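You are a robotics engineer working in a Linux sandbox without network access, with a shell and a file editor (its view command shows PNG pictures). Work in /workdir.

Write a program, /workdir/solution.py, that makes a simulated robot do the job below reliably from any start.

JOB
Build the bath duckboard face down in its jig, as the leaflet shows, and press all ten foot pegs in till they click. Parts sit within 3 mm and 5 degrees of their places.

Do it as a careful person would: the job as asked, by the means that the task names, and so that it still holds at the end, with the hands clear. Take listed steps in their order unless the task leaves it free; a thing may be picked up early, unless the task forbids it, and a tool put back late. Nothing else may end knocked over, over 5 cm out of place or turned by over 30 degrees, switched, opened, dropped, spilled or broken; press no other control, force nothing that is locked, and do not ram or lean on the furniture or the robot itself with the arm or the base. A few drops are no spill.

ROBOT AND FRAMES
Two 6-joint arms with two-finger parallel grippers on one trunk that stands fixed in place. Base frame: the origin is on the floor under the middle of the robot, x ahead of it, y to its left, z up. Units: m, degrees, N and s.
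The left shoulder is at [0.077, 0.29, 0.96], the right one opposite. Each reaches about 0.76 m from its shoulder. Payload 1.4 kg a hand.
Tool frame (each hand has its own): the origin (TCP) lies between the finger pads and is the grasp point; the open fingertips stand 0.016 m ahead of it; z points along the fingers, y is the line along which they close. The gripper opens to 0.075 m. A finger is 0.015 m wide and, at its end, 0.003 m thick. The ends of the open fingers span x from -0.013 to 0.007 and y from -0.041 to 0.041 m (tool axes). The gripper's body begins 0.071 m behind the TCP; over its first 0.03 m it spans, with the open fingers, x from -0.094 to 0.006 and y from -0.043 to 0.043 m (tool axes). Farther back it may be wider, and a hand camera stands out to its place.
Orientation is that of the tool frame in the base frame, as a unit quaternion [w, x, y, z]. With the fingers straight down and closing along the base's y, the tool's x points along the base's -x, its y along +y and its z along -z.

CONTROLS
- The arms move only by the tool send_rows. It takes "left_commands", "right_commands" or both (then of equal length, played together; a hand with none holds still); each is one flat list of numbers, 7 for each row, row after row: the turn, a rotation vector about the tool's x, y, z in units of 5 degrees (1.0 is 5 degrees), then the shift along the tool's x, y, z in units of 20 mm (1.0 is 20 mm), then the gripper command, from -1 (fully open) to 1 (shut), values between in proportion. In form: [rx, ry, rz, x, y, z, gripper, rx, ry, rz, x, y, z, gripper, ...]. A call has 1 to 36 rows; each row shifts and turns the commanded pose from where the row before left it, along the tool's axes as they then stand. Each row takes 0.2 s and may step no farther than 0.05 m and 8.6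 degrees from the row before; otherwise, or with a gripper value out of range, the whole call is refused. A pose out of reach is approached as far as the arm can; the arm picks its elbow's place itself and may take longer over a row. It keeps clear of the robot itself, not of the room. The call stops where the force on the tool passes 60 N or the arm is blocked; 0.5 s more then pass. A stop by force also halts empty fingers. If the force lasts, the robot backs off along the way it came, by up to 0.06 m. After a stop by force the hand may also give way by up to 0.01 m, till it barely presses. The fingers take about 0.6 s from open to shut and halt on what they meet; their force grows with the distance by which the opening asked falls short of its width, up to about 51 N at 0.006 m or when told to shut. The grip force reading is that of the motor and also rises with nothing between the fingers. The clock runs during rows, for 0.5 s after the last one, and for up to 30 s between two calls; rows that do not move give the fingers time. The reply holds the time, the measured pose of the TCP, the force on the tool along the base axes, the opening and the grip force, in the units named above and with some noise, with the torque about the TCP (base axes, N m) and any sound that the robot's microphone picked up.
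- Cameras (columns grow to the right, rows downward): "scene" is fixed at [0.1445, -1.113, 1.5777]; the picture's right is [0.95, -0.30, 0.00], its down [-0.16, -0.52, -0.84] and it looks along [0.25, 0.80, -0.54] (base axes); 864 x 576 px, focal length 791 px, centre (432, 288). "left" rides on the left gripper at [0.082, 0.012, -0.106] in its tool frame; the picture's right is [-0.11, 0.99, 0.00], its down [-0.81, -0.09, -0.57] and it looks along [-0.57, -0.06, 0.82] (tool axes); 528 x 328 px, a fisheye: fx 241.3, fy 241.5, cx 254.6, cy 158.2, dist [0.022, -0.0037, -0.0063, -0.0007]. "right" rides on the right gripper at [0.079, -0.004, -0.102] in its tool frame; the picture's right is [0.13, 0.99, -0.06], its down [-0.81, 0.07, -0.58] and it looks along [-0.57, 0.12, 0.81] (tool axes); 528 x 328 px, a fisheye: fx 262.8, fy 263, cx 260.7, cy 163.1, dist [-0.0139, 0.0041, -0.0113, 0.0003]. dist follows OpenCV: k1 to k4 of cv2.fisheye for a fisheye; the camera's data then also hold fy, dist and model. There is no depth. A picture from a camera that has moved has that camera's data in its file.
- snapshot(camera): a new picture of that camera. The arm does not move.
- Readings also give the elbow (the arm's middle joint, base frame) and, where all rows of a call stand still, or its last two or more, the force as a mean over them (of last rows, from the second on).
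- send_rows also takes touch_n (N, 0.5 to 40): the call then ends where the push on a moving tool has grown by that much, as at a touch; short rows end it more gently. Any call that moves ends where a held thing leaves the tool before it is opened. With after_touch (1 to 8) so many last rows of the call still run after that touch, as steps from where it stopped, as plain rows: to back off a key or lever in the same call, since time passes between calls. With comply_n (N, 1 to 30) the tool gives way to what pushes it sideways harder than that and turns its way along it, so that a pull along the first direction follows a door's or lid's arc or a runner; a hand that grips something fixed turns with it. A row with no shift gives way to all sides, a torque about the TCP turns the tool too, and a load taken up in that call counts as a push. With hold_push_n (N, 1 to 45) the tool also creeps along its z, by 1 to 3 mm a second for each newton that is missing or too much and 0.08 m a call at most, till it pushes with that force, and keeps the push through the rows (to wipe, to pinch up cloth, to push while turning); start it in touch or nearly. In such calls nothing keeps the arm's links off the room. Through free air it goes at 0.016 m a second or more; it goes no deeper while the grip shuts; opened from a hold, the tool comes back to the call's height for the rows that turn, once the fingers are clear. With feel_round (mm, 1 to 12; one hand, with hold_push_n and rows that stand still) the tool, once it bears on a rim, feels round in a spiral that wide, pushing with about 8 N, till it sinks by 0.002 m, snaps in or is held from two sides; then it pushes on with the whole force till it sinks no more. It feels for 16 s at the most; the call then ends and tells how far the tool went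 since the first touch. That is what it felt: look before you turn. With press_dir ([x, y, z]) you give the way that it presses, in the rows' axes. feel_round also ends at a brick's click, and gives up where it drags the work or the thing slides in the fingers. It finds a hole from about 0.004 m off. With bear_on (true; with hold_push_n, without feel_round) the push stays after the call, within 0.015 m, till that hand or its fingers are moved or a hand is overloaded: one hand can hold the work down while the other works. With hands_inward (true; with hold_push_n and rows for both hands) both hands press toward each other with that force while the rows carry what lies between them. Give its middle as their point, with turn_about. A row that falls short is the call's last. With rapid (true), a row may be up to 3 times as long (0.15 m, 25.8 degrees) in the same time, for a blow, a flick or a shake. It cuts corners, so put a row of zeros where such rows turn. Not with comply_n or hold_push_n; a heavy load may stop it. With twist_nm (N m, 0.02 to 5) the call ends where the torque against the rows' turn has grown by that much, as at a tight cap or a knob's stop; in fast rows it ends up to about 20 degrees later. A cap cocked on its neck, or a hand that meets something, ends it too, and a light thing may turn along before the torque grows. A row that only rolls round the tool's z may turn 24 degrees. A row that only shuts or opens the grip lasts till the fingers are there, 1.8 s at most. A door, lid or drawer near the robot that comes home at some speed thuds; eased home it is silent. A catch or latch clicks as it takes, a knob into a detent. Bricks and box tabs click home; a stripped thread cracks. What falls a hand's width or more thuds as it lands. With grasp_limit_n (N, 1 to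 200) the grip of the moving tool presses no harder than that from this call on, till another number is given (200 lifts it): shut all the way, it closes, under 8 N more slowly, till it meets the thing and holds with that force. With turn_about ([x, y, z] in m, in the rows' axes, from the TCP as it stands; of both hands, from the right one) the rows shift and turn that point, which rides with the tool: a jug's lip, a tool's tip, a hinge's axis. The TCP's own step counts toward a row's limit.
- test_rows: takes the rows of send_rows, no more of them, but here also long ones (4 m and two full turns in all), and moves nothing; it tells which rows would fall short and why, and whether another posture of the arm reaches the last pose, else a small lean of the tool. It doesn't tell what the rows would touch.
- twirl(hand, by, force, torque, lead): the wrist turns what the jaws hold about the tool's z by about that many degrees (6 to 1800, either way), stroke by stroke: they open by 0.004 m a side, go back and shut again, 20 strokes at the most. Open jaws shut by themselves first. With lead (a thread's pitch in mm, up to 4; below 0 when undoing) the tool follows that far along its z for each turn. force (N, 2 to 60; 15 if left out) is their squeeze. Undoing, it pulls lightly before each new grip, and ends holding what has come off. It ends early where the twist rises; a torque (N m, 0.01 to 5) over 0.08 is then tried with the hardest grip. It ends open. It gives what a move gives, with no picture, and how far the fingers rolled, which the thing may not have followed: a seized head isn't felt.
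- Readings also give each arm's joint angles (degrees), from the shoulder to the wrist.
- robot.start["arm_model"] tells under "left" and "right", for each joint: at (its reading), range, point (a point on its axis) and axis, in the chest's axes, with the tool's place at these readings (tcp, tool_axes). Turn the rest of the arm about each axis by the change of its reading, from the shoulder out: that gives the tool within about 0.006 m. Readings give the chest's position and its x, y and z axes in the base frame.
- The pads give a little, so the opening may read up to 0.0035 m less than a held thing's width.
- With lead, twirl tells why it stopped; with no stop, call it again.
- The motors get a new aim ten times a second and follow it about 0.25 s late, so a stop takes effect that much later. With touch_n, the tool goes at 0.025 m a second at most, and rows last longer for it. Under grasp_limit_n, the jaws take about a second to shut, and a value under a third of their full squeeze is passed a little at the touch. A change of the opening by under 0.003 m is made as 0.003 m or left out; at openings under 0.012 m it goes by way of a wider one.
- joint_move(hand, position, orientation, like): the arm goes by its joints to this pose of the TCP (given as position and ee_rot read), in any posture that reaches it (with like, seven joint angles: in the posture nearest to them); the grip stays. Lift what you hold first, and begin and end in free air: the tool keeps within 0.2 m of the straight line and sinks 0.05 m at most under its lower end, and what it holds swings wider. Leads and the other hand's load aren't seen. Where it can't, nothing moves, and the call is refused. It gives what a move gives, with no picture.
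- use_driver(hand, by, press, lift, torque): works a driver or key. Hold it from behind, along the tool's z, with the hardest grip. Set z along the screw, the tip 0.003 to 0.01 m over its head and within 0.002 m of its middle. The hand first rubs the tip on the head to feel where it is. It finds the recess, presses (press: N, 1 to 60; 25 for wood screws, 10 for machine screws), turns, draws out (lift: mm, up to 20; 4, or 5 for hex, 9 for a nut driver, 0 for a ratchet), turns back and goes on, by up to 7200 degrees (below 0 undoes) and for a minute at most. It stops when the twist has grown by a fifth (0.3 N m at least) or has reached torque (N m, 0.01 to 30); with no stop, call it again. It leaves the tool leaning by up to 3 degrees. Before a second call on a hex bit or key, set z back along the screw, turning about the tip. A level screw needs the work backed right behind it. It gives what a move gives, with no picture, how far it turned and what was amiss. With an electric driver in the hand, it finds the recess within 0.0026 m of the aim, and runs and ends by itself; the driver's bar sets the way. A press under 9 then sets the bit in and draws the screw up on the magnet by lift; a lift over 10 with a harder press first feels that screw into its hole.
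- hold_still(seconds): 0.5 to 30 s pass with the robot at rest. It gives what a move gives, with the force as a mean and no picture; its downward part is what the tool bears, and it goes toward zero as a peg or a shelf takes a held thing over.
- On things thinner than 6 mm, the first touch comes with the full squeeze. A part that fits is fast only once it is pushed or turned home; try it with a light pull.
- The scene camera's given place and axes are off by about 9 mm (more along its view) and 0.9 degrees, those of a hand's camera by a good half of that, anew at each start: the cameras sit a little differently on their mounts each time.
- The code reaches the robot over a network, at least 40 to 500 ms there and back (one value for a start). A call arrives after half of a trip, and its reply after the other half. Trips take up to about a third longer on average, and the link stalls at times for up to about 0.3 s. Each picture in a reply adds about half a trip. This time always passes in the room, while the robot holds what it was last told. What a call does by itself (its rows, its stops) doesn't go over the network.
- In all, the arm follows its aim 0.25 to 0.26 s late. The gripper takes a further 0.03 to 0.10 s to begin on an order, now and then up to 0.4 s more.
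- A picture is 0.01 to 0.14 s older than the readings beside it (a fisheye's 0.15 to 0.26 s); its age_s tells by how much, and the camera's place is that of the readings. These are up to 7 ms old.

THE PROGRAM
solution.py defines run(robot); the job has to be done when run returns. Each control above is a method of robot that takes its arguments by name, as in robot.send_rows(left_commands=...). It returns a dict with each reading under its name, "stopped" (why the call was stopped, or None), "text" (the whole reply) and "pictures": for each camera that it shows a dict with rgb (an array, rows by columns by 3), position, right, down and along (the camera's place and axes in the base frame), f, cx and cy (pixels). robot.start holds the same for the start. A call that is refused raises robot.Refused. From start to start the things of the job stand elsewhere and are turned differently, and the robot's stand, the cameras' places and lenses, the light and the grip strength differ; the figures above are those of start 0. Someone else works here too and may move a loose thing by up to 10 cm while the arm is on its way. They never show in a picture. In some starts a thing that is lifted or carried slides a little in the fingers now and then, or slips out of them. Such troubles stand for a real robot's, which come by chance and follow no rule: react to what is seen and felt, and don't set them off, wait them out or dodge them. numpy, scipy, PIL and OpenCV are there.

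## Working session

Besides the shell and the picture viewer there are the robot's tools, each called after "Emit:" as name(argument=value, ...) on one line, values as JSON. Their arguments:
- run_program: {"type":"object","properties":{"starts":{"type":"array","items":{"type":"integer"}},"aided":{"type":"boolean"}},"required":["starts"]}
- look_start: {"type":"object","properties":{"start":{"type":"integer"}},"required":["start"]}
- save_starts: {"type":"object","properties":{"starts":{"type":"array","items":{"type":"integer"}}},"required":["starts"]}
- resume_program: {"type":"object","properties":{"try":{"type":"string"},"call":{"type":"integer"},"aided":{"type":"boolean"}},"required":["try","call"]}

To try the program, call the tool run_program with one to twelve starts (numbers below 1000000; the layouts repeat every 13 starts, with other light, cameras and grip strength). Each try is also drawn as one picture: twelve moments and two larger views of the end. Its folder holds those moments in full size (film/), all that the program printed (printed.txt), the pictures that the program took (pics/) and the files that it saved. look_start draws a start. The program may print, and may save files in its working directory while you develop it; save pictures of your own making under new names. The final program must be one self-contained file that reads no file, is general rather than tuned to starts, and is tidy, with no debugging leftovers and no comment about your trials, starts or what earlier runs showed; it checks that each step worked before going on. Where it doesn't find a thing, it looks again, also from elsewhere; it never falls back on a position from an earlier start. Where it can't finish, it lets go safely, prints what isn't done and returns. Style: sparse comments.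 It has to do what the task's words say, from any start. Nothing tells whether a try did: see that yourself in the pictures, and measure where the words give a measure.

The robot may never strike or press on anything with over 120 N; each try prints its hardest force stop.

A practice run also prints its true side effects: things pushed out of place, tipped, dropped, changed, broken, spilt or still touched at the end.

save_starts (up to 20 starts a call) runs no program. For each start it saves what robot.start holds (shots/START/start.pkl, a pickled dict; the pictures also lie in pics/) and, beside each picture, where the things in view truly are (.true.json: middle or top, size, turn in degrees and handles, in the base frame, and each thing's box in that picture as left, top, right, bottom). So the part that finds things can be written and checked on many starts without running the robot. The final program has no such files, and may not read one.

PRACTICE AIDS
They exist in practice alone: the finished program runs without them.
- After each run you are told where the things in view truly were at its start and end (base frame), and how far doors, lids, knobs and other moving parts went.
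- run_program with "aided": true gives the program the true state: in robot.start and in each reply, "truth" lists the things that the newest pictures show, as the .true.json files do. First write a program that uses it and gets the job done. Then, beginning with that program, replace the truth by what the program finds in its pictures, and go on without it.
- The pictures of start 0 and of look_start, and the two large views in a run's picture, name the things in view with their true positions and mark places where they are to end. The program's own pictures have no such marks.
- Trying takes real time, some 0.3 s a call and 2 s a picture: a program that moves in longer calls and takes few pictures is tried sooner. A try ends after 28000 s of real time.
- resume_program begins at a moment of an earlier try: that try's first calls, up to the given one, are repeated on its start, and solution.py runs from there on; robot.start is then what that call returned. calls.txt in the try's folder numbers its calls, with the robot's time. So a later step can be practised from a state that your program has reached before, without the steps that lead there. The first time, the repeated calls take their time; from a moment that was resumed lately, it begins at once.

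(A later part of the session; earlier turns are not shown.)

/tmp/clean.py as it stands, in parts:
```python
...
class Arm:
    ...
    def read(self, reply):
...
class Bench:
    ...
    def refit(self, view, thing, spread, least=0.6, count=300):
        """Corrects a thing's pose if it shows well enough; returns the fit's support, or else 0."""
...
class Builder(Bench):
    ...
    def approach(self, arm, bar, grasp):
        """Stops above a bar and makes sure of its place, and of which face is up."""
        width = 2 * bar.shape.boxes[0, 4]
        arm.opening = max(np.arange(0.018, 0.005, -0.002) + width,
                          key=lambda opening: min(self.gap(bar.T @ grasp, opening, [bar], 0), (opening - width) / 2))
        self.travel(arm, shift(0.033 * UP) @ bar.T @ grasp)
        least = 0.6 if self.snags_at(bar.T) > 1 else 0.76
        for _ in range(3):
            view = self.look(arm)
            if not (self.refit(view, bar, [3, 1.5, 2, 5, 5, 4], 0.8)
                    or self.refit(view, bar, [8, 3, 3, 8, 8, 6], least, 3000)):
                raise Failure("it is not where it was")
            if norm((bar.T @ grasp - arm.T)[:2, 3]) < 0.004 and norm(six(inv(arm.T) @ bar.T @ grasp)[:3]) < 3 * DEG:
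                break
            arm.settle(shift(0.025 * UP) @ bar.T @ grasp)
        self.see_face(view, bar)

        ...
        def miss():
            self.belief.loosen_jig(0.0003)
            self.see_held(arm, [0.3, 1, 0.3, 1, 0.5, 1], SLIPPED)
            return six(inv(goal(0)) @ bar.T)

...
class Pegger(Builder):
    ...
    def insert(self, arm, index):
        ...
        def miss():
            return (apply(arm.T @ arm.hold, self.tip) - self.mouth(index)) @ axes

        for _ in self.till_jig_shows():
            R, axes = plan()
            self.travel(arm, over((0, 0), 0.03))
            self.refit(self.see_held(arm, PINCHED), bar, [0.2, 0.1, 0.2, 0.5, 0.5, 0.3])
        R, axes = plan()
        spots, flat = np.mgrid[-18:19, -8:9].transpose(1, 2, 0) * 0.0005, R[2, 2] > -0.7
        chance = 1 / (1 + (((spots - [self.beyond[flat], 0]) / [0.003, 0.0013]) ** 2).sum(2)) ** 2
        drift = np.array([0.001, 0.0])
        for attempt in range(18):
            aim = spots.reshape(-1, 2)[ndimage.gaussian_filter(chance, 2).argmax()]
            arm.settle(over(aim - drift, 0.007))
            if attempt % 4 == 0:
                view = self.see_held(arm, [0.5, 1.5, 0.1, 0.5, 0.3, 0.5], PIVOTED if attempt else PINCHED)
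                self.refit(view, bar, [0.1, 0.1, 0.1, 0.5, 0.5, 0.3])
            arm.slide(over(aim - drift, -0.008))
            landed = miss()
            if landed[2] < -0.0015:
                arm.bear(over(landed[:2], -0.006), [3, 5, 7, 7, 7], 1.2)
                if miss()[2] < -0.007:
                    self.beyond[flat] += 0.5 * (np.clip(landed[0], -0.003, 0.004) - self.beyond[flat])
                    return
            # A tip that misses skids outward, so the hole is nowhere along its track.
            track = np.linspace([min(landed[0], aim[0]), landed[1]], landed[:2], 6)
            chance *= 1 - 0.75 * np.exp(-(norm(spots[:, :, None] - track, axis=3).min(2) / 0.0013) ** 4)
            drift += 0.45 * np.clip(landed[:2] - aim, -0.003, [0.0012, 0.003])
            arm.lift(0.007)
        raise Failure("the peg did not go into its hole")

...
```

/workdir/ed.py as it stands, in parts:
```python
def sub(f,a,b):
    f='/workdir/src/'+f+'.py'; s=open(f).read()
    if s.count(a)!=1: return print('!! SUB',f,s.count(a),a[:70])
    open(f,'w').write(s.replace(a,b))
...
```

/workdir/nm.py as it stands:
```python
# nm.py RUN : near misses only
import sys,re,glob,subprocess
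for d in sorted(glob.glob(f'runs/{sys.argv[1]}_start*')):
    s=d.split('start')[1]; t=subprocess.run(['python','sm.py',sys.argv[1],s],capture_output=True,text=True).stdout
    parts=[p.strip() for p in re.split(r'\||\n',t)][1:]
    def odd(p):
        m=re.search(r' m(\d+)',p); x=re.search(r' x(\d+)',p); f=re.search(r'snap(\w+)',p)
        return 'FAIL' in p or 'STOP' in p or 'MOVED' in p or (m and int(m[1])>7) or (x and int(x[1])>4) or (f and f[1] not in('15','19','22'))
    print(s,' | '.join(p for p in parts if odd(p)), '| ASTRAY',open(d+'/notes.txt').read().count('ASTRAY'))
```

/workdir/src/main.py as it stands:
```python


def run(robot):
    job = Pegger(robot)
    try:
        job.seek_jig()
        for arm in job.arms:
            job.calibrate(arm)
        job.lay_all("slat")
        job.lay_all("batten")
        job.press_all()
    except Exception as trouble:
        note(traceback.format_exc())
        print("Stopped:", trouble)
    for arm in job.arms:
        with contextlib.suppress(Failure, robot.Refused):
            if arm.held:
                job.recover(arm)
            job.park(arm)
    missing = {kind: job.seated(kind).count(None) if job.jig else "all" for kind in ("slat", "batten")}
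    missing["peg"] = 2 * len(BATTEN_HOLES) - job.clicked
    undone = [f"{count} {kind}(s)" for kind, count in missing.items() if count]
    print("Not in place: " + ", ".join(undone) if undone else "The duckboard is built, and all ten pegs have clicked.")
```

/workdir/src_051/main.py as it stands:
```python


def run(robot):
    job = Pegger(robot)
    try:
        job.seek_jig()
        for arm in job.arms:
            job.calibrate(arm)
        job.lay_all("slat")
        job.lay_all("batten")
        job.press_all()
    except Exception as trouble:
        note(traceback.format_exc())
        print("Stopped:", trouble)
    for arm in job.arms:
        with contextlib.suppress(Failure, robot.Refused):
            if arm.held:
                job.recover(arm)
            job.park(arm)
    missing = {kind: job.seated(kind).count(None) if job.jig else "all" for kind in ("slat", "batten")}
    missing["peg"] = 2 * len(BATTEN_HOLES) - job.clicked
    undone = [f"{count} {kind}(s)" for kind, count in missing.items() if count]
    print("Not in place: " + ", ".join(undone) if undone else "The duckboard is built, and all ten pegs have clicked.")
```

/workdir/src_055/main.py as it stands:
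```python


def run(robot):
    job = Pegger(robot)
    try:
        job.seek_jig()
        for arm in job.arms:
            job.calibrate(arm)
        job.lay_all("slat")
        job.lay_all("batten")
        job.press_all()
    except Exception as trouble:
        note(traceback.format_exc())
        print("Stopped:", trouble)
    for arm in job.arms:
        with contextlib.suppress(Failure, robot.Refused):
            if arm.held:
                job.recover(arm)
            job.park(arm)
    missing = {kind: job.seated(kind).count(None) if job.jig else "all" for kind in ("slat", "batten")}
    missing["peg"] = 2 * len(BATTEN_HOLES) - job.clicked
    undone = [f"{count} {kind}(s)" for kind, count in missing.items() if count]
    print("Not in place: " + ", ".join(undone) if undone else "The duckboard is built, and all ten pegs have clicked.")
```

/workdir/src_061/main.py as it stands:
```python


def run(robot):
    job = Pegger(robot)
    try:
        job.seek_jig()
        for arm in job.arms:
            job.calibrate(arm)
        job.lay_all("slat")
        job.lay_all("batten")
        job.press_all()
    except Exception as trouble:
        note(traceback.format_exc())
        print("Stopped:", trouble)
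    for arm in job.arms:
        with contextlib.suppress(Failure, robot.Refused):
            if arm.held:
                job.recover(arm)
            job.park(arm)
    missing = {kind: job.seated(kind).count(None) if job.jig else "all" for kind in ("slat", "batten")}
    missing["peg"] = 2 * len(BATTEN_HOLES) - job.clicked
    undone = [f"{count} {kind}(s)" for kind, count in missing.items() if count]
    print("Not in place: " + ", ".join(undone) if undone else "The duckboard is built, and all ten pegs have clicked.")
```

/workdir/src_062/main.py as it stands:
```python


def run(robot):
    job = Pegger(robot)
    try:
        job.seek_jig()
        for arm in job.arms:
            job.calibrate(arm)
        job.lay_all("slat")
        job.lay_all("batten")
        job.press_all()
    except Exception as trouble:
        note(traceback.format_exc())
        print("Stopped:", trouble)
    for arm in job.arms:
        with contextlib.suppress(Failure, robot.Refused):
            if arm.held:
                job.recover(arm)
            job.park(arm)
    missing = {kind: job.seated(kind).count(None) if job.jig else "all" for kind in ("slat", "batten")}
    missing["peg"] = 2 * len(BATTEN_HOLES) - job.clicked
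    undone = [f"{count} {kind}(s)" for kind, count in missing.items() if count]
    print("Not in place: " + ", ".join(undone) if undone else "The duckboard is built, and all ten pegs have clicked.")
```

```bash
cd /workdir && cat lg.py && cat sm.py && grep -h -E "try|deeper|HOP|FAILED" runs/062_start222/*.txt | grep -v "^ *[0-9]* *send" | cut -c1-170 | sed -n 1,90p
```

```text
# lg.py RUN_startS first last : log between two call numbers
import sys,re
for l in open(f'runs/{sys.argv[1]}/notes.txt'):
    m=re.match(r'\D*(\d+)',l)
    if m and int(sys.argv[2])<=int(m.group(1))<=int(sys.argv[3]) and not re.search(r'  jig|  slack|refit block',l): print(l.rstrip()[:200])
# sm.py RUN START... : compact story of each try
import sys,re,glob
for s in sys.argv[2:]:
    out=[];tries=miss=0;push=None
    for l in open(glob.glob(f'runs/{sys.argv[1]}_start{s}')[0]+'/notes.txt'):
        w=l.split()
        if len(w)<4 or not re.match(r'c\d+$',w[0]): out.append(l.strip()[:100]); continue
        k=w[3]; nums=lambda: [float(x) for x in re.findall(r'-?\d+\.?\d*',' '.join(w[4:]))]
        if k=='plan': out.append(f"\n {w[0]} {w[2]} {w[4][0]}{w[5]}{w[6][0]} {w[7]}" if not out or 'FAIL' in out[-1] else f"| {w[0]} {w[4][0]}{w[5]}{w[6][0]} {float(w[7]):.0f}"); miss=0
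        elif k=='miss': miss+=1
        elif k=='LEFT': out.append(f"m{miss} z{nums()[5]:.1f}")
        elif k=='HOP': out.append(f"\n {w[0]} {w[2]} {w[4]}{w[8][0]} t{float(w[10]):.0f} l{float(w[12]):.0f} o{float(w[14]):.0f}>{w[15]}"); tries=0
        elif k=='closed' and len(w)==5: out.append(f"w{float(w[4]):.0f}")
        elif k=='try': tries+=1
        elif k=='push':
            if w[4]=='15': out.append(f"x{tries}"); first=None
            if w[-1]=='1': first=w[4]
            push=w[4]
        elif k=='eased': out.append(f"snap{first} z{nums()[2]:.1f}")
        elif k in('FAILED','STOP','MOVED','RESTLESS'): out.append(k+' '+' '.join(w[4:])[:50])
    t=' '.join(out); t=re.sub(r'(z-?\d+\.\d|w\d+) \n',r'\1 |',t)
    print('==',s,t)
c189 t582 p64 HOP U [496.6 -370.3 773.2] right tilt 35.00 lean 0.00 open 32.00 1
c200 t622 p67 try [0.00 0.00] [1.0 0.00] above [-1.8 -0.45 7.0] landed [-1.3 0.78 -4.0]
c201 t624 p67 deeper [-3.3 0.21 -9.8]
c207 t639 p67 HOP U [499.5 -282.8 773.0] right tilt 45.00 lean 0.00 open 32.00 0
c218 t677 p70 try [0.00 0.00] [1.0 0.00] above [-1.8 0.47 6.0] landed [-1.4 -0.51 -6.5]
c219 t679 p70 deeper [-4.2 1.1 -9.8]
c225 t695 p70 HOP U [527.2 -395.5 773.5] right tilt 20.00 lean 0.00 open 32.00 5
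c236 t729 p73 try [-0.50 0.00] [1.0 0.00] above [-3.7 1.2 6.2] landed [-3.1 -0.08 -4.9]
c237 t731 p73 deeper [-3.9 0.14 -6.7]
c240 t738 p73 try [-0.50 0.00] [-0.17 -0.04] above [-1.8 -1.7 6.5] landed [0.21 -0.71 0.55]
c243 t744 p73 try [-0.50 0.50] [0.15 -0.36] above [-1.3 1.8 6.0] landed [-0.22 1.7 0.60]
c246 t750 p73 try [-1.0 0.00] [0.27 0.18] above [-1.7 0.32 7.1] landed [-1.7 0.28 -4.5]
c247 t752 p73 deeper [-2.8 0.76 -6.4]
c251 t758 p74 try [1.5 0.00] [-0.02 0.31] above [1.8 -0.86 5.5] landed [2.4 0.33 0.01]
c254 t764 p74 try [-0.50 0.00] [0.38 0.45] above [-1.6 -0.35 6.6] landed [-0.37 -0.80 0.23]
c257 t770 p74 try [-3.0 0.00] [0.44 0.09] above [-3.9 -0.24 7.8] landed [-3.3 -0.93 -4.7]
c258 t772 p74 deeper [-3.8 0.96 -6.5]
c261 t778 p74 try [1.0 0.00] [0.28 -0.33] above [0.77 0.17 6.8] landed [1.2 -0.23 0.46]
c265 t785 p75 try [-2.0 0.50] [0.37 -0.43] above [-1.1 0.56 9.9] landed [-2.5 0.98 -4.8]
c266 t787 p75 deeper [-3.5 1.2 -6.5]
c269 t793 p75 try [-5.0 0.50] [0.15 -0.21] above [-5.6 -0.10 6.4] landed [-4.8 0.26 0.55]
c272 t800 p75 try [3.5 -0.50] [0.26 -0.32] above [2.2 1.2 8.7] landed [3.0 0.72 0.22]
c275 t806 p75 try [-0.50 0.50] [0.04 0.23] above [0.03 0.72 7.2] landed [0.58 0.08 0.33]
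c279 t812 p76 try [3.0 -1.0] [0.52 0.04] above [3.8 -2.1 8.7] landed [3.6 -1.5 0.30]
c282 t818 p76 try [-2.0 -1.5] [0.80 -0.21] above [-2.3 -2.4 7.7] landed [-2.1 -1.6 -5.0]
c283 t820 p76 deeper [-3.2 -1.7 -6.7]
c286 t827 p76 try [4.5 0.00] [0.73 -0.26] above [5.7 0.29 8.3] landed [3.7 -0.31 0.41]
c289 t833 p76 try [-3.5 1.5] [0.37 -0.40] above [-3.8 3.1 7.3] landed [-4.0 2.0 0.49]
c293 t839 p77 try [1.5 2.0] [0.12 -0.17] above [0.96 1.5 6.7] landed [0.55 1.0 0.17]
c296 t846 p77 try [-5.5 -1.0] [-0.31 -0.60] above [-5.2 -0.51 7.3] landed [-5.7 -0.70 0.10]
c297 t847 p77 FAILED the peg did not go into its hole 14.60
c305 t866 p78 HOP L [610.8 -399.3 746.9] right tilt 24.74 lean 8.00 open 32.00 lay-by
c321 t928 p80 HOP L [286.8 72.4 744.1] left tilt -35.00 lean 0.00 open 32.00 4
c333 t978 p83 try [-0.50 0.00] [1.0 0.00] above [-2.5 0.77 5.0] landed [-0.66 0.22 -5.3]
c334 t980 p83 deeper [-3.6 0.45 -8.5]
c341 t1000 p83 HOP U [454.0 -368.5 773.4] right tilt 20.00 lean 0.00 open 32.00 7
c353 t1047 p86 try [-0.50 0.00] [1.0 0.00] above [-3.7 -1.9 3.5] landed [-1.4 -1.5 -1.5]
c356 t1053 p86 try [-0.50 0.00] [0.59 -0.70] above [-0.04 -0.25 8.0] landed [-1.2 0.18 -7.1]
c357 t1054 p86 deeper [-2.3 0.01 -8.8]
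c363 t1071 p86 HOP U [456.4 -280.3 773.4] right tilt 20.00 lean 0.00 open 32.00 6
c374 t1111 p89 try [-1.0 0.00] [1.0 0.00] above [-4.8 0.62 5.2] landed [-3.5 0.42 -1.7]
c375 t1112 p89 deeper [-4.5 1.0 -2.7]
c378 t1119 p89 try [-0.50 0.00] [-0.11 0.19] above [-2.4 1.2 6.3] landed [-1.7 0.56 -6.6]
c379 t1121 p89 deeper [-2.2 1.2 -8.5]
c384 t1133 p89 HOP U [455.1 -324.8 773.2] right tilt 20.00 lean 0.00 open 32.00 5
c395 t1170 p92 try [-1.5 0.00] [1.0 0.00] above [-3.5 1.3 6.4] landed [-3.2 0.35 -2.5]
c396 t1172 p92 deeper [-3.7 0.69 -3.1]
c399 t1178 p92 try [-1.0 0.00] [0.24 0.16] above [-1.1 -0.36 7.5] landed [-3.4 -0.88 -2.5]
c400 t1180 p92 deeper [-4.4 -0.11 -3.3]
c403 t1186 p92 try [-1.0 0.00] [-0.86 -0.24] above [0.37 -0.18 6.6] landed [-0.63 0.18 -6.6]
c404 t1188 p92 deeper [-1.4 0.38 -9.3]
c411 t1207 p92 HOP U [498.5 -326.3 773.2] right tilt 25.00 lean 0.00 open 32.00 8
c422 t1244 p95 try [-1.0 0.00] [1.0 0.00] above [-3.2 0.35 6.0] landed [-2.0 0.65 -2.6]
c423 t1246 p95 deeper [-3.1 0.73 -3.7]
c426 t1252 p95 try [0.00 0.00] [0.56 0.29] above [-1.7 0.02 4.2] landed [-1.1 0.35 -2.9]
c427 t1254 p95 deeper [-2.2 -0.23 -3.6]
c430 t1260 p95 try [0.50 0.00] [0.04 0.45] above [0.76 -0.46 7.8] landed [-0.55 -0.73 -2.9]
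c431 t1262 p95 deeper [-1.5 -1.3 -3.7]
c434 t1268 p95 try [1.0 0.00] [-0.43 0.12] above [0.44 0.09 6.4] landed [0.14 0.82 -6.5]
c435 t1270 p95 deeper [-0.99 1.4 -9.7]
c441 t1285 p95 HOP L [292.0 -75.3 742.4] right tilt -30.00 lean 0.00 open 32.00 9
c452 t1324 p98 try [-0.50 0.00] [1.0 0.00] above [-2.1 -0.56 7.4] landed [-1.5 0.10 -5.7]
c453 t1326 p98 deeper [-3.6 0.36 -8.6]
c461 t1348 p98 HOP L [610.5 -307.9 747.3] right tilt 19.80 lean -8.00 open 26.00 lay-by
c474 t1389 p100 HOP L [284.7 -76.5 742.5] right tilt -30.00 lean 0.00 open 32.00 2
c485 t1431 p103 try [-1.0 0.00] [1.0 0.00] above [-1.6 -3.0 5.1] landed [-0.27 -1.5 -1.2]
c488 t1437 p103 try [-1.5 0.00] [1.3 -0.69] above [-2.2 -0.88 7.7] landed [-1.7 0.31 -5.1]
c489 t1439 p103 deeper [-3.0 -0.15 -9.6]
c495 t1455 p103 HOP L [613.7 -377.2 745.1] right tilt 29.68 lean 8.00 open 26.00 lay-by
c500 t1475 p104 FAILED the fingers did not close on the peg 0.00
c504 t1487 p105 HOP L [607.1 -373.8 747.2] right tilt 19.80 lean -8.00 open 26.00 lay-by
c521 t1550 p108 HOP L [295.1 -80.3 743.1] right tilt -35.00 lean 0.00 open 32.00 3
c534 t1601 p111 try [-1.5 0.00] [1.0 0.00] above [-1.6 -0.63 8.6] landed [-2.8 0.92 -5.9]
c535 t1602 p111 deeper [-4.6 2.6 -9.4]
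```

```bash
cd /workdir && cat > e15.py <<'E'
from ed import *
sub('job','''                    or self.refit(view, bar, [8, 3, 3, 8, 8, 6], least, 3000)):''','''                    or self.refit(view, bar, [8, 3, 3, 8, 8, 6], least, 3000)
                    or self.refit(view, bar, [3, 1.5, 3, 20, 6, 4], 0.85, 6000)):''')
sub('pegs','''        drift = np.array([0.001, 0.0])
''','''        drift, rim = np.array([0.001, 0.0]), -0.0005
''')
sub('pegs','''                if miss()[2] < -0.007:
''','''                if miss()[2] < rim - 0.0065:
''')
sub('pegs','''            drift += 0.45 *''','''            rim = np.clip(landed[2], rim, 0.0005)
            drift += 0.45 *''')
E
python e15.py; python final.py /tmp/clean.py && ./build.sh src/main.py && python -c "import ast;ast.parse(open('solution.py').read())"
```

```text
unused set()
undefined set()
2205 lines; over 120: 0 over 130: 0
```

Emit:
run_program(starts=[213,214,217,218,224,225,229,233])

```text
start 213: the program ran to its end; ended at 1371 s after 487 calls; force stops 0; side effects: none; picture: runs/067_start213/film.png
truly, at the start (base frame, m): duckboard jig middle [0.504, 0.227, 0.757], turned -66.0 degrees; cypress slat middle [0.444, 0.397, 0.749], turned -171.0 degrees; cypress slat middle [0.423, 0.451, 0.749], turned -166.0 degrees; cypress slat middle [0.416, 0.497, 0.749], turned 16.0 degrees; cypress slat middle [0.389, 0.568, 0.749], turned -165.0 degrees; cypress slat middle [0.395, 0.618, 0.749], turned -164.0 degrees; notched batten middle [0.324, 0.06, 0.744], turned -174.0 degrees; notched batten middle [0.531, -0.008, 0.751], turned 102.0 degrees; foot peg middle [0.439, -0.076, 0.761], turned -33.0 degrees; foot peg middle [0.452, -0.127, 0.761], turned -54.0 degrees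; foot peg middle [0.459, -0.158, 0.761], turned -19.0 degrees; foot peg middle [0.498, -0.052, 0.762], turned 39.0 degrees; foot peg middle [0.509, -0.095, 0.762], turned -16.0 degrees; foot peg middle [0.525, -0.158, 0.761], turned 144.0 degrees; foot peg middle [0.646, -0.032, 0.751], turned -106.0 degrees; foot peg middle [0.651, -0.105, 0.751], turned 157.0 degrees
truly, at the end (base frame, m): duckboard jig middle [0.503, 0.226, 0.757], turned -66.0 degrees; cypress slat middle [0.575, 0.258, 0.759], turned 114.0 degrees; cypress slat middle [0.538, 0.242, 0.759], turned 114.0 degrees; cypress slat middle [0.43, 0.194, 0.759], turned -66.0 degrees; cypress slat middle [0.502, 0.226, 0.759], turned 114.0 degrees; cypress slat middle [0.466, 0.21, 0.759], turned 114.0 degrees; notched batten middle [0.527, 0.17, 0.77], turned -66.0 degrees; notched batten middle [0.477, 0.282, 0.77], turned 114.0 degrees; foot peg middle [0.563, 0.186, 0.773], turned -35.0 degrees; foot peg middle [0.514, 0.298, 0.773], turned -5.0 degrees; foot peg middle [0.455, 0.138, 0.774], turned 11.0 degrees; foot peg middle [0.599, 0.202, 0.773], turned 68.0 degrees; foot peg middle [0.55, 0.314, 0.773], turned 24.0 degrees; foot peg middle [0.491, 0.154, 0.773], turned 177.0 degrees; foot peg middle [0.441, 0.266, 0.773], turned -138.0 degrees; foot peg middle [0.527, 0.17, 0.774], turned -145.0 degrees
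The duckboard is built, and all ten pegs have clicked.

start 214: the program ran to its end; ended at 1289 s after 466 calls; force stops 0; side effects: none; picture: runs/067_start214/film.png
truly, at the start (base frame, m): duckboard jig middle [0.512, 0.114, 0.753], turned -84.0 degrees; cypress slat middle [0.495, 0.279, 0.745], turned -180.0 degrees; cypress slat middle [0.517, 0.338, 0.745], turned 178.0 degrees; cypress slat middle [0.489, 0.402, 0.745], turned -180.0 degrees; cypress slat middle [0.498, 0.449, 0.745], turned 180.0 degrees; cypress slat middle [0.491, 0.502, 0.745], turned -178.0 degrees; notched batten middle [0.518, -0.056, 0.747], turned 92.0 degrees; notched batten middle [0.529, -0.097, 0.747], turned -85.0 degrees; foot peg middle [0.431, -0.163, 0.757], turned 97.0 degrees; foot peg middle [0.433, -0.207, 0.757], turned -81.0 degrees; foot peg middle [0.435, -0.251, 0.757], turned -88.0 degrees; foot peg middle [0.474, -0.162, 0.757], turned -51.0 degrees; foot peg middle [0.476, -0.205, 0.757], turned 176.0 degrees; foot peg middle [0.478, -0.249, 0.757], turned -88.0 degrees; foot peg middle [0.652, -0.142, 0.746], turned 171.0 degrees; foot peg middle [0.548, -0.33, 0.739], turned -29.0 degrees
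truly, at the end (base frame, m): duckboard jig middle [0.511, 0.114, 0.753], turned -84.0 degrees; cypress slat middle [0.472, 0.109, 0.754], turned 96.0 degrees; cypress slat middle [0.55, 0.118, 0.754], turned 96.0 degrees; cypress slat middle [0.51, 0.114, 0.754], turned 96.0 degrees; cypress slat middle [0.589, 0.123, 0.754], turned 96.0 degrees; cypress slat middle [0.432, 0.105, 0.754], turned 96.0 degrees; notched batten middle [0.517, 0.053, 0.765], turned 96.0 degrees; notched batten middle [0.504, 0.175, 0.765], turned -84.0 degrees; foot peg middle [0.465, 0.17, 0.768], turned 131.0 degrees; foot peg middle [0.478, 0.049, 0.768], turned -62.0 degrees; foot peg middle [0.517, 0.053, 0.769], turned -59.0 degrees; foot peg middle [0.426, 0.166, 0.769], turned -16.0 degrees; foot peg middle [0.556, 0.058, 0.769], turned -159.0 degrees; foot peg middle [0.439, 0.045, 0.768], turned -53.0 degrees; foot peg middle [0.595, 0.062, 0.768], turned -148.0 degrees; foot peg middle [0.582, 0.183, 0.768], turned -157.0 degrees
The duckboard is built, and all ten pegs have clicked.

start 217: the program ran to its end; ended at 1660 s after 560 calls; force stops 0; side effects: none; picture: runs/067_start217/film.png
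truly, at the start (base frame, m): duckboard jig middle [0.559, 0.102, 0.754], turned -163.0 degrees; cypress slat middle [0.536, 0.286, 0.745], turned -173.0 degrees; cypress slat middle [0.538, 0.338, 0.745], turned -176.0 degrees; cypress slat middle [0.536, 0.396, 0.745], turned -177.0 degrees; cypress slat middle [0.531, 0.449, 0.745], turned -174.0 degrees; cypress slat middle [0.519, 0.502, 0.745], turned -172.0 degrees; notched batten middle [0.584, -0.081, 0.747], turned 104.0 degrees; notched batten middle [0.588, -0.145, 0.747], turned 100.0 degrees; foot peg middle [0.516, -0.199, 0.758], turned 69.0 degrees; foot peg middle [0.522, -0.245, 0.758], turned -104.0 degrees; foot peg middle [0.529, -0.291, 0.758], turned -81.0 degrees; foot peg middle [0.56, -0.193, 0.758], turned 80.0 degrees; foot peg middle [0.567, -0.238, 0.758], turned -58.0 degrees; foot peg middle [0.574, -0.284, 0.758], turned -96.0 degrees; foot peg middle [0.706, -0.238, 0.747], turned -31.0 degrees; foot peg middle [0.635, -0.302, 0.747], turned 169.0 degrees
truly, at the end (base frame, m): duckboard jig middle [0.558, 0.102, 0.754], turned -163.0 degrees; cypress slat middle [0.582, 0.023, 0.755], turned -163.0 degrees; cypress slat middle [0.534, 0.182, 0.755], turned -163.0 degrees; cypress slat middle [0.558, 0.102, 0.755], turned -163.0 degrees; cypress slat middle [0.57, 0.063, 0.755], turned -163.0 degrees; cypress slat middle [0.546, 0.142, 0.755], turned -163.0 degrees; notched batten middle [0.496, 0.084, 0.767], turned -163.0 degrees; notched batten middle [0.619, 0.121, 0.767], turned -163.0 degrees; foot peg middle [0.607, 0.161, 0.77], turned 104.0 degrees; foot peg middle [0.52, 0.005, 0.771], turned -81.0 degrees; foot peg middle [0.484, 0.124, 0.771], turned -37.0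 degrees; foot peg middle [0.472, 0.163, 0.77], turned 120.0 degrees; foot peg middle [0.496, 0.084, 0.771], turned -24.0 degrees; foot peg middle [0.508, 0.044, 0.77], turned -58.0 degrees; foot peg middle [0.631, 0.081, 0.77], turned -144.0 degrees; foot peg middle [0.595, 0.2, 0.77], turned 157.0 degrees
The duckboard is built, and all ten pegs have clicked.

start 218: the program ran to its end; ended at 1507 s after 459 calls; force stops 0; side effects: none; picture: runs/067_start218/film.png
truly, at the start (base frame, m): duckboard jig middle [0.533, 0.249, 0.759], turned -67.0 degrees; cypress slat middle [0.48, 0.435, 0.751], turned -173.0 degrees; cypress slat middle [0.427, 0.476, 0.751], turned -167.0 degrees; cypress slat middle [0.484, 0.553, 0.751], turned -174.0 degrees; cypress slat middle [0.468, 0.599, 0.751], turned -173.0 degrees; cypress slat middle [0.45, 0.657, 0.751], turned -175.0 degrees; notched batten middle [0.368, 0.177, 0.745], turned 5.0 degrees; notched batten middle [0.535, 0.029, 0.753], turned 96.0 degrees; foot peg middle [0.443, -0.036, 0.764], turned 64.0 degrees; foot peg middle [0.449, -0.081, 0.764], turned -83.0 degrees; foot peg middle [0.454, -0.127, 0.764], turned -8.0 degrees; foot peg middle [0.487, -0.031, 0.764], turned -81.0 degrees; foot peg middle [0.493, -0.076, 0.764], turned 70.0 degrees; foot peg middle [0.487, -0.143, 0.764], turned 41.0 degrees; foot peg middle [0.615, -0.055, 0.752], turned 64.0 degrees; foot peg middle [0.542, -0.142, 0.752], turned 175.0 degrees
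truly, at the end (base frame, m): duckboard jig middle [0.532, 0.249, 0.759], turned -67.0 degrees; cypress slat middle [0.57, 0.265, 0.761], turned 113.0 degrees; cypress slat middle [0.607, 0.281, 0.761], turned -67.0 degrees; cypress slat middle [0.532, 0.25, 0.761], turned 113.0 degrees; cypress slat middle [0.494, 0.234, 0.761], turned 113.0 degrees; cypress slat middle [0.457, 0.218, 0.761], turned 113.0 degrees; notched batten middle [0.556, 0.192, 0.772], turned 113.0 degrees; notched batten middle [0.508, 0.308, 0.772], turned 113.0 degrees; foot peg middle [0.519, 0.176, 0.775], turned 88.0 degrees; foot peg middle [0.433, 0.276, 0.775], turned -38.0 degrees; foot peg middle [0.508, 0.308, 0.776], turned 41.0 degrees; foot peg middle [0.47, 0.292, 0.776], turned -40.0 degrees; foot peg middle [0.545, 0.323, 0.776], turned 110.0 degrees; foot peg middle [0.583, 0.339, 0.775], turned 95.0 degrees; foot peg middle [0.594, 0.207, 0.775], turned 136.0 degrees; foot peg middle [0.556, 0.192, 0.775], turned 158.0 degrees
The duckboard is built, and all ten pegs have clicked.

start 224: the program ran to its end; ended at 1325 s after 458 calls; force stops 0; side effects: none; picture: runs/067_start224/film.png
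truly, at the start (base frame, m): duckboard jig middle [0.531, 0.046, 0.76], turned -89.0 degrees; cypress slat middle [0.541, 0.241, 0.752], turned 178.0 degrees; cypress slat middle [0.541, 0.295, 0.752], turned 175.0 degrees; cypress slat middle [0.554, 0.354, 0.752], turned 175.0 degrees; cypress slat middle [0.543, 0.417, 0.752], turned -7.0 degrees; cypress slat middle [0.551, 0.47, 0.752], turned 172.0 degrees; notched batten middle [0.514, -0.129, 0.754], turned 93.0 degrees; notched batten middle [0.483, -0.18, 0.754], turned -89.0 degrees; foot peg middle [0.398, -0.23, 0.764], turned 77.0 degrees; foot peg middle [0.394, -0.277, 0.764], turned -137.0 degrees; foot peg middle [0.391, -0.323, 0.764], turned -61.0 degrees; foot peg middle [0.444, -0.234, 0.764], turned -13.0 degrees; foot peg middle [0.44, -0.28, 0.764], turned -65.0 degrees; foot peg middle [0.436, -0.327, 0.764], turned -20.0 degrees; foot peg middle [0.585, -0.232, 0.753], turned 87.0 degrees; foot peg middle [0.505, -0.367, 0.753], turned -154.0 degrees
truly, at the end (base frame, m): duckboard jig middle [0.531, 0.045, 0.76], turned -89.0 degrees; cypress slat middle [0.447, 0.044, 0.761], turned 91.0 degrees; cypress slat middle [0.614, 0.046, 0.761], turned 91.0 degrees; cypress slat middle [0.489, 0.045, 0.761], turned 91.0 degrees; cypress slat middle [0.531, 0.046, 0.761], turned -89.0 degrees; cypress slat middle [0.572, 0.046, 0.761], turned 91.0 degrees; notched batten middle [0.529, 0.11, 0.773], turned 91.0 degrees; notched batten middle [0.531, -0.019, 0.773], turned -89.0 degrees; foot peg middle [0.488, 0.109, 0.777], turned 106.0 degrees; foot peg middle [0.448, -0.02, 0.777], turned -107.0 degrees; foot peg middle [0.531, -0.019, 0.777], turned -26.0 degrees; foot peg middle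 [0.615, -0.018, 0.777], turned 1.0 degrees; foot peg middle [0.49, -0.02, 0.777], turned -41.0 degrees; foot peg middle [0.446, 0.109, 0.777], turned 25.0 degrees; foot peg middle [0.529, 0.11, 0.778], turned 147.0 degrees; foot peg middle [0.571, 0.11, 0.777], turned -129.0 degrees
The duckboard is built, and all ten pegs have clicked.

start 225: the program ran to its end; ended at 1580 s after 539 calls; force stops 0; side effects: none; picture: runs/067_start225/film.png
truly, at the start (base frame, m): duckboard jig middle [0.484, 0.167, 0.763], turned -84.0 degrees; cypress slat middle [0.459, 0.333, 0.755], turned 179.0 degrees; cypress slat middle [0.472, 0.397, 0.755], turned 10.0 degrees; cypress slat middle [0.449, 0.446, 0.755], turned -172.0 degrees; cypress slat middle [0.441, 0.502, 0.755], turned -178.0 degrees; cypress slat middle [0.404, 0.556, 0.755], turned 3.0 degrees; notched batten middle [0.498, 0.001, 0.757], turned 96.0 degrees; notched batten middle [0.516, -0.045, 0.757], turned 97.0 degrees; foot peg middle [0.44, -0.121, 0.767], turned 165.0 degrees; foot peg middle [0.446, -0.164, 0.767], turned -111.0 degrees; foot peg middle [0.459, -0.227, 0.767], turned 173.0 degrees; foot peg middle [0.469, -0.085, 0.756], turned 78.0 degrees; foot peg middle [0.489, -0.158, 0.767], turned 158.0 degrees; foot peg middle [0.495, -0.201, 0.767], turned 79.0 degrees; foot peg middle [0.652, -0.082, 0.756], turned -166.0 degrees; foot peg middle [0.652, -0.132, 0.756], turned 125.0 degrees
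truly, at the end (base frame, m): duckboard jig middle [0.483, 0.167, 0.763], turned -84.0 degrees; cypress slat middle [0.561, 0.175, 0.764], turned 96.0 degrees; cypress slat middle [0.444, 0.162, 0.764], turned -84.0 degrees; cypress slat middle [0.405, 0.158, 0.764], turned 96.0 degrees; cypress slat middle [0.483, 0.166, 0.764], turned 96.0 degrees; cypress slat middle [0.522, 0.171, 0.764], turned -84.0 degrees; notched batten middle [0.489, 0.106, 0.775], turned 96.0 degrees; notched batten middle [0.476, 0.227, 0.775], turned 96.0 degrees; foot peg middle [0.437, 0.223, 0.778], turned -158.0 degrees; foot peg middle [0.398, 0.218, 0.779], turned -72.0 degrees; foot peg middle [0.411, 0.097, 0.778], turned 144.0 degrees; foot peg middle [0.476, 0.227, 0.778], turned -158.0 degrees; foot peg middle [0.489, 0.106, 0.779], turned -173.0 degrees; foot peg middle [0.45, 0.102, 0.778], turned 107.0 degrees; foot peg middle [0.568, 0.115, 0.778], turned -177.0 degrees; foot peg middle [0.515, 0.231, 0.779], turned 179.0 degrees
The duckboard is built, and all ten pegs have clicked.

start 229: the program ran to its end; ended at 1360 s after 466 calls; force stops 0; side effects: none; picture: runs/067_start229/film.png
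truly, at the start (base frame, m): duckboard jig middle [0.5, 0.181, 0.753], turned -85.0 degrees; cypress slat middle [0.446, 0.358, 0.745], turned -165.0 degrees; cypress slat middle [0.437, 0.414, 0.745], turned 10.0 degrees; cypress slat middle [0.434, 0.461, 0.745], turned -169.0 degrees; cypress slat middle [0.418, 0.521, 0.745], turned -168.0 degrees; cypress slat middle [0.412, 0.584, 0.745], turned -172.0 degrees; notched batten middle [0.495, -0.006, 0.747], turned 100.0 degrees; notched batten middle [0.304, 0.027, 0.739], turned 175.0 degrees; foot peg middle [0.418, -0.108, 0.758], turned 4.0 degrees; foot peg middle [0.425, -0.152, 0.758], turned 70.0 degrees; foot peg middle [0.431, -0.196, 0.758], turned -159.0 degrees; foot peg middle [0.462, -0.101, 0.758], turned -141.0 degrees; foot peg middle [0.468, -0.146, 0.758], turned -130.0 degrees; foot peg middle [0.475, -0.19, 0.758], turned 155.0 degrees; foot peg middle [0.648, -0.087, 0.747], turned 69.0 degrees; foot peg middle [0.587, -0.05, 0.747], turned -45.0 degrees
truly, at the end (base frame, m): duckboard jig middle [0.493, 0.18, 0.753], turned -85.0 degrees; cypress slat middle [0.573, 0.187, 0.755], turned -85.0 degrees; cypress slat middle [0.492, 0.18, 0.755], turned -85.0 degrees; cypress slat middle [0.533, 0.184, 0.755], turned 95.0 degrees; cypress slat middle [0.453, 0.177, 0.755], turned 95.0 degrees; cypress slat middle [0.413, 0.173, 0.755], turned 95.0 degrees; notched batten middle [0.487, 0.242, 0.766], turned 95.0 degrees; notched batten middle [0.498, 0.118, 0.766], turned -85.0 degrees; foot peg middle [0.498, 0.118, 0.769], turned 32.0 degrees; foot peg middle [0.408, 0.235, 0.769], turned 110.0 degrees; foot peg middle [0.458, 0.115, 0.769], turned -134.0 degrees; foot peg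 middle [0.538, 0.122, 0.769], turned -121.0 degrees; foot peg middle [0.448, 0.239, 0.769], turned -90.0 degrees; foot peg middle [0.418, 0.111, 0.769], turned -165.0 degrees; foot peg middle [0.487, 0.242, 0.769], turned 159.0 degrees; foot peg middle [0.578, 0.125, 0.77], turned -117.0 degrees
The duckboard is built, and all ten pegs have clicked.

start 233: the program ran to its end; ended at 1576 s after 478 calls; force stops 0; side effects: none; picture: runs/067_start233/film.png
truly, at the start (base frame, m): duckboard jig middle [0.528, 0.011, 0.754], turned -102.0 degrees; cypress slat middle [0.567, 0.183, 0.746], turned 168.0 degrees; cypress slat middle [0.587, 0.256, 0.746], turned 167.0 degrees; cypress slat middle [0.59, 0.306, 0.746], turned 166.0 degrees; cypress slat middle [0.604, 0.361, 0.746], turned -9.0 degrees; cypress slat middle [0.618, 0.417, 0.746], turned 166.0 degrees; notched batten middle [0.472, -0.152, 0.748], turned 78.0 degrees; notched batten middle [0.459, -0.191, 0.748], turned 75.0 degrees; foot peg middle [0.363, -0.228, 0.758], turned 57.0 degrees; foot peg middle [0.353, -0.271, 0.758], turned 22.0 degrees; foot peg middle [0.342, -0.315, 0.758], turned -66.0 degrees; foot peg middle [0.406, -0.238, 0.758], turned 146.0 degrees; foot peg middle [0.395, -0.282, 0.758], turned -34.0 degrees; foot peg middle [0.385, -0.325, 0.758], turned -14.0 degrees; foot peg middle [0.411, -0.394, 0.74], turned -29.0 degrees; foot peg middle [0.452, -0.402, 0.74], turned -152.0 degrees
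truly, at the end (base frame, m): duckboard jig middle [0.527, 0.01, 0.754], turned -102.0 degrees; cypress slat middle [0.605, -0.006, 0.755], turned 78.0 degrees; cypress slat middle [0.527, 0.01, 0.755], turned 78.0 degrees; cypress slat middle [0.566, 0.002, 0.755], turned 78.0 degrees; cypress slat middle [0.487, 0.019, 0.755], turned -102.0 degrees; cypress slat middle [0.448, 0.027, 0.755], turned 78.0 degrees; notched batten middle [0.539, 0.071, 0.767], turned 79.0 degrees; notched batten middle [0.514, -0.05, 0.767], turned 78.0 degrees; foot peg middle [0.46, 0.087, 0.77], turned 92.0 degrees; foot peg middle [0.475, -0.042, 0.77], turned 47.0 degrees; foot peg middle [0.514, -0.051, 0.77], turned -37.0 degrees; foot peg middle [0.593, -0.067, 0.77], turned 161.0 degrees; foot peg middle [0.553, -0.059, 0.77], turned -10.0 degrees; foot peg middle [0.435, -0.034, 0.77], turned 26.0 degrees; foot peg middle [0.578, 0.063, 0.77], turned 140.0 degrees; foot peg middle [0.539, 0.071, 0.77], turned -133.0 degrees
The duckboard is built, and all ten pegs have clicked.
```

```bash
cd /workdir && cp -r src src_067 && python nm.py 067 | cut -c1-220 | head -70
```

```text
213 c82 s3l 0 FAILED it is not where it was 40.10 | c169 b0l 5 STOP stopped in row 10 (left hand): the held thing left FAILED stopped in row 10 (left hand): the held thing left | ASTRAY 0
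214 c343 p89 Lr t-35 l0 o32>8 w14 x1 snap24 z1.5 | c418 p100 Lr t30 l0 o32>lay-by FAILED the peg is not where it was 32.20 | ASTRAY 0
217 c87 s0l 2 FAILED it is not where it was 46.10 | c509 p112 Lr t29 l-16 o26>lay-by w0 FAILED the fingers did not close on the peg 0.00 | ASTRAY 0
218 c411 p97 Lr t35 l-8 o26>lay-by w0 FAILED the fingers did not close on the peg 0.00 | ASTRAY 0
224  | ASTRAY 0
225 c272 p72 Ul t35 l0 o32>0 w14 x1 snapNone z3.0 | c295 p76 Ul t20 l0 o32>0 w14 x0 snapNone z0.2 | c323 p79 Ur t35 l0 o32>7 w14 x1 snap24 z-1.3 | c362 p84 Ll t-30 l0 o32>4 w14 x1 snap24 z-1.1 | ASTRAY 0
229  | ASTRAY 0
233 c435 p99 Ll t-35 l0 o32>6 w14 x1 snap24 z-0.1 | ASTRAY 0
```

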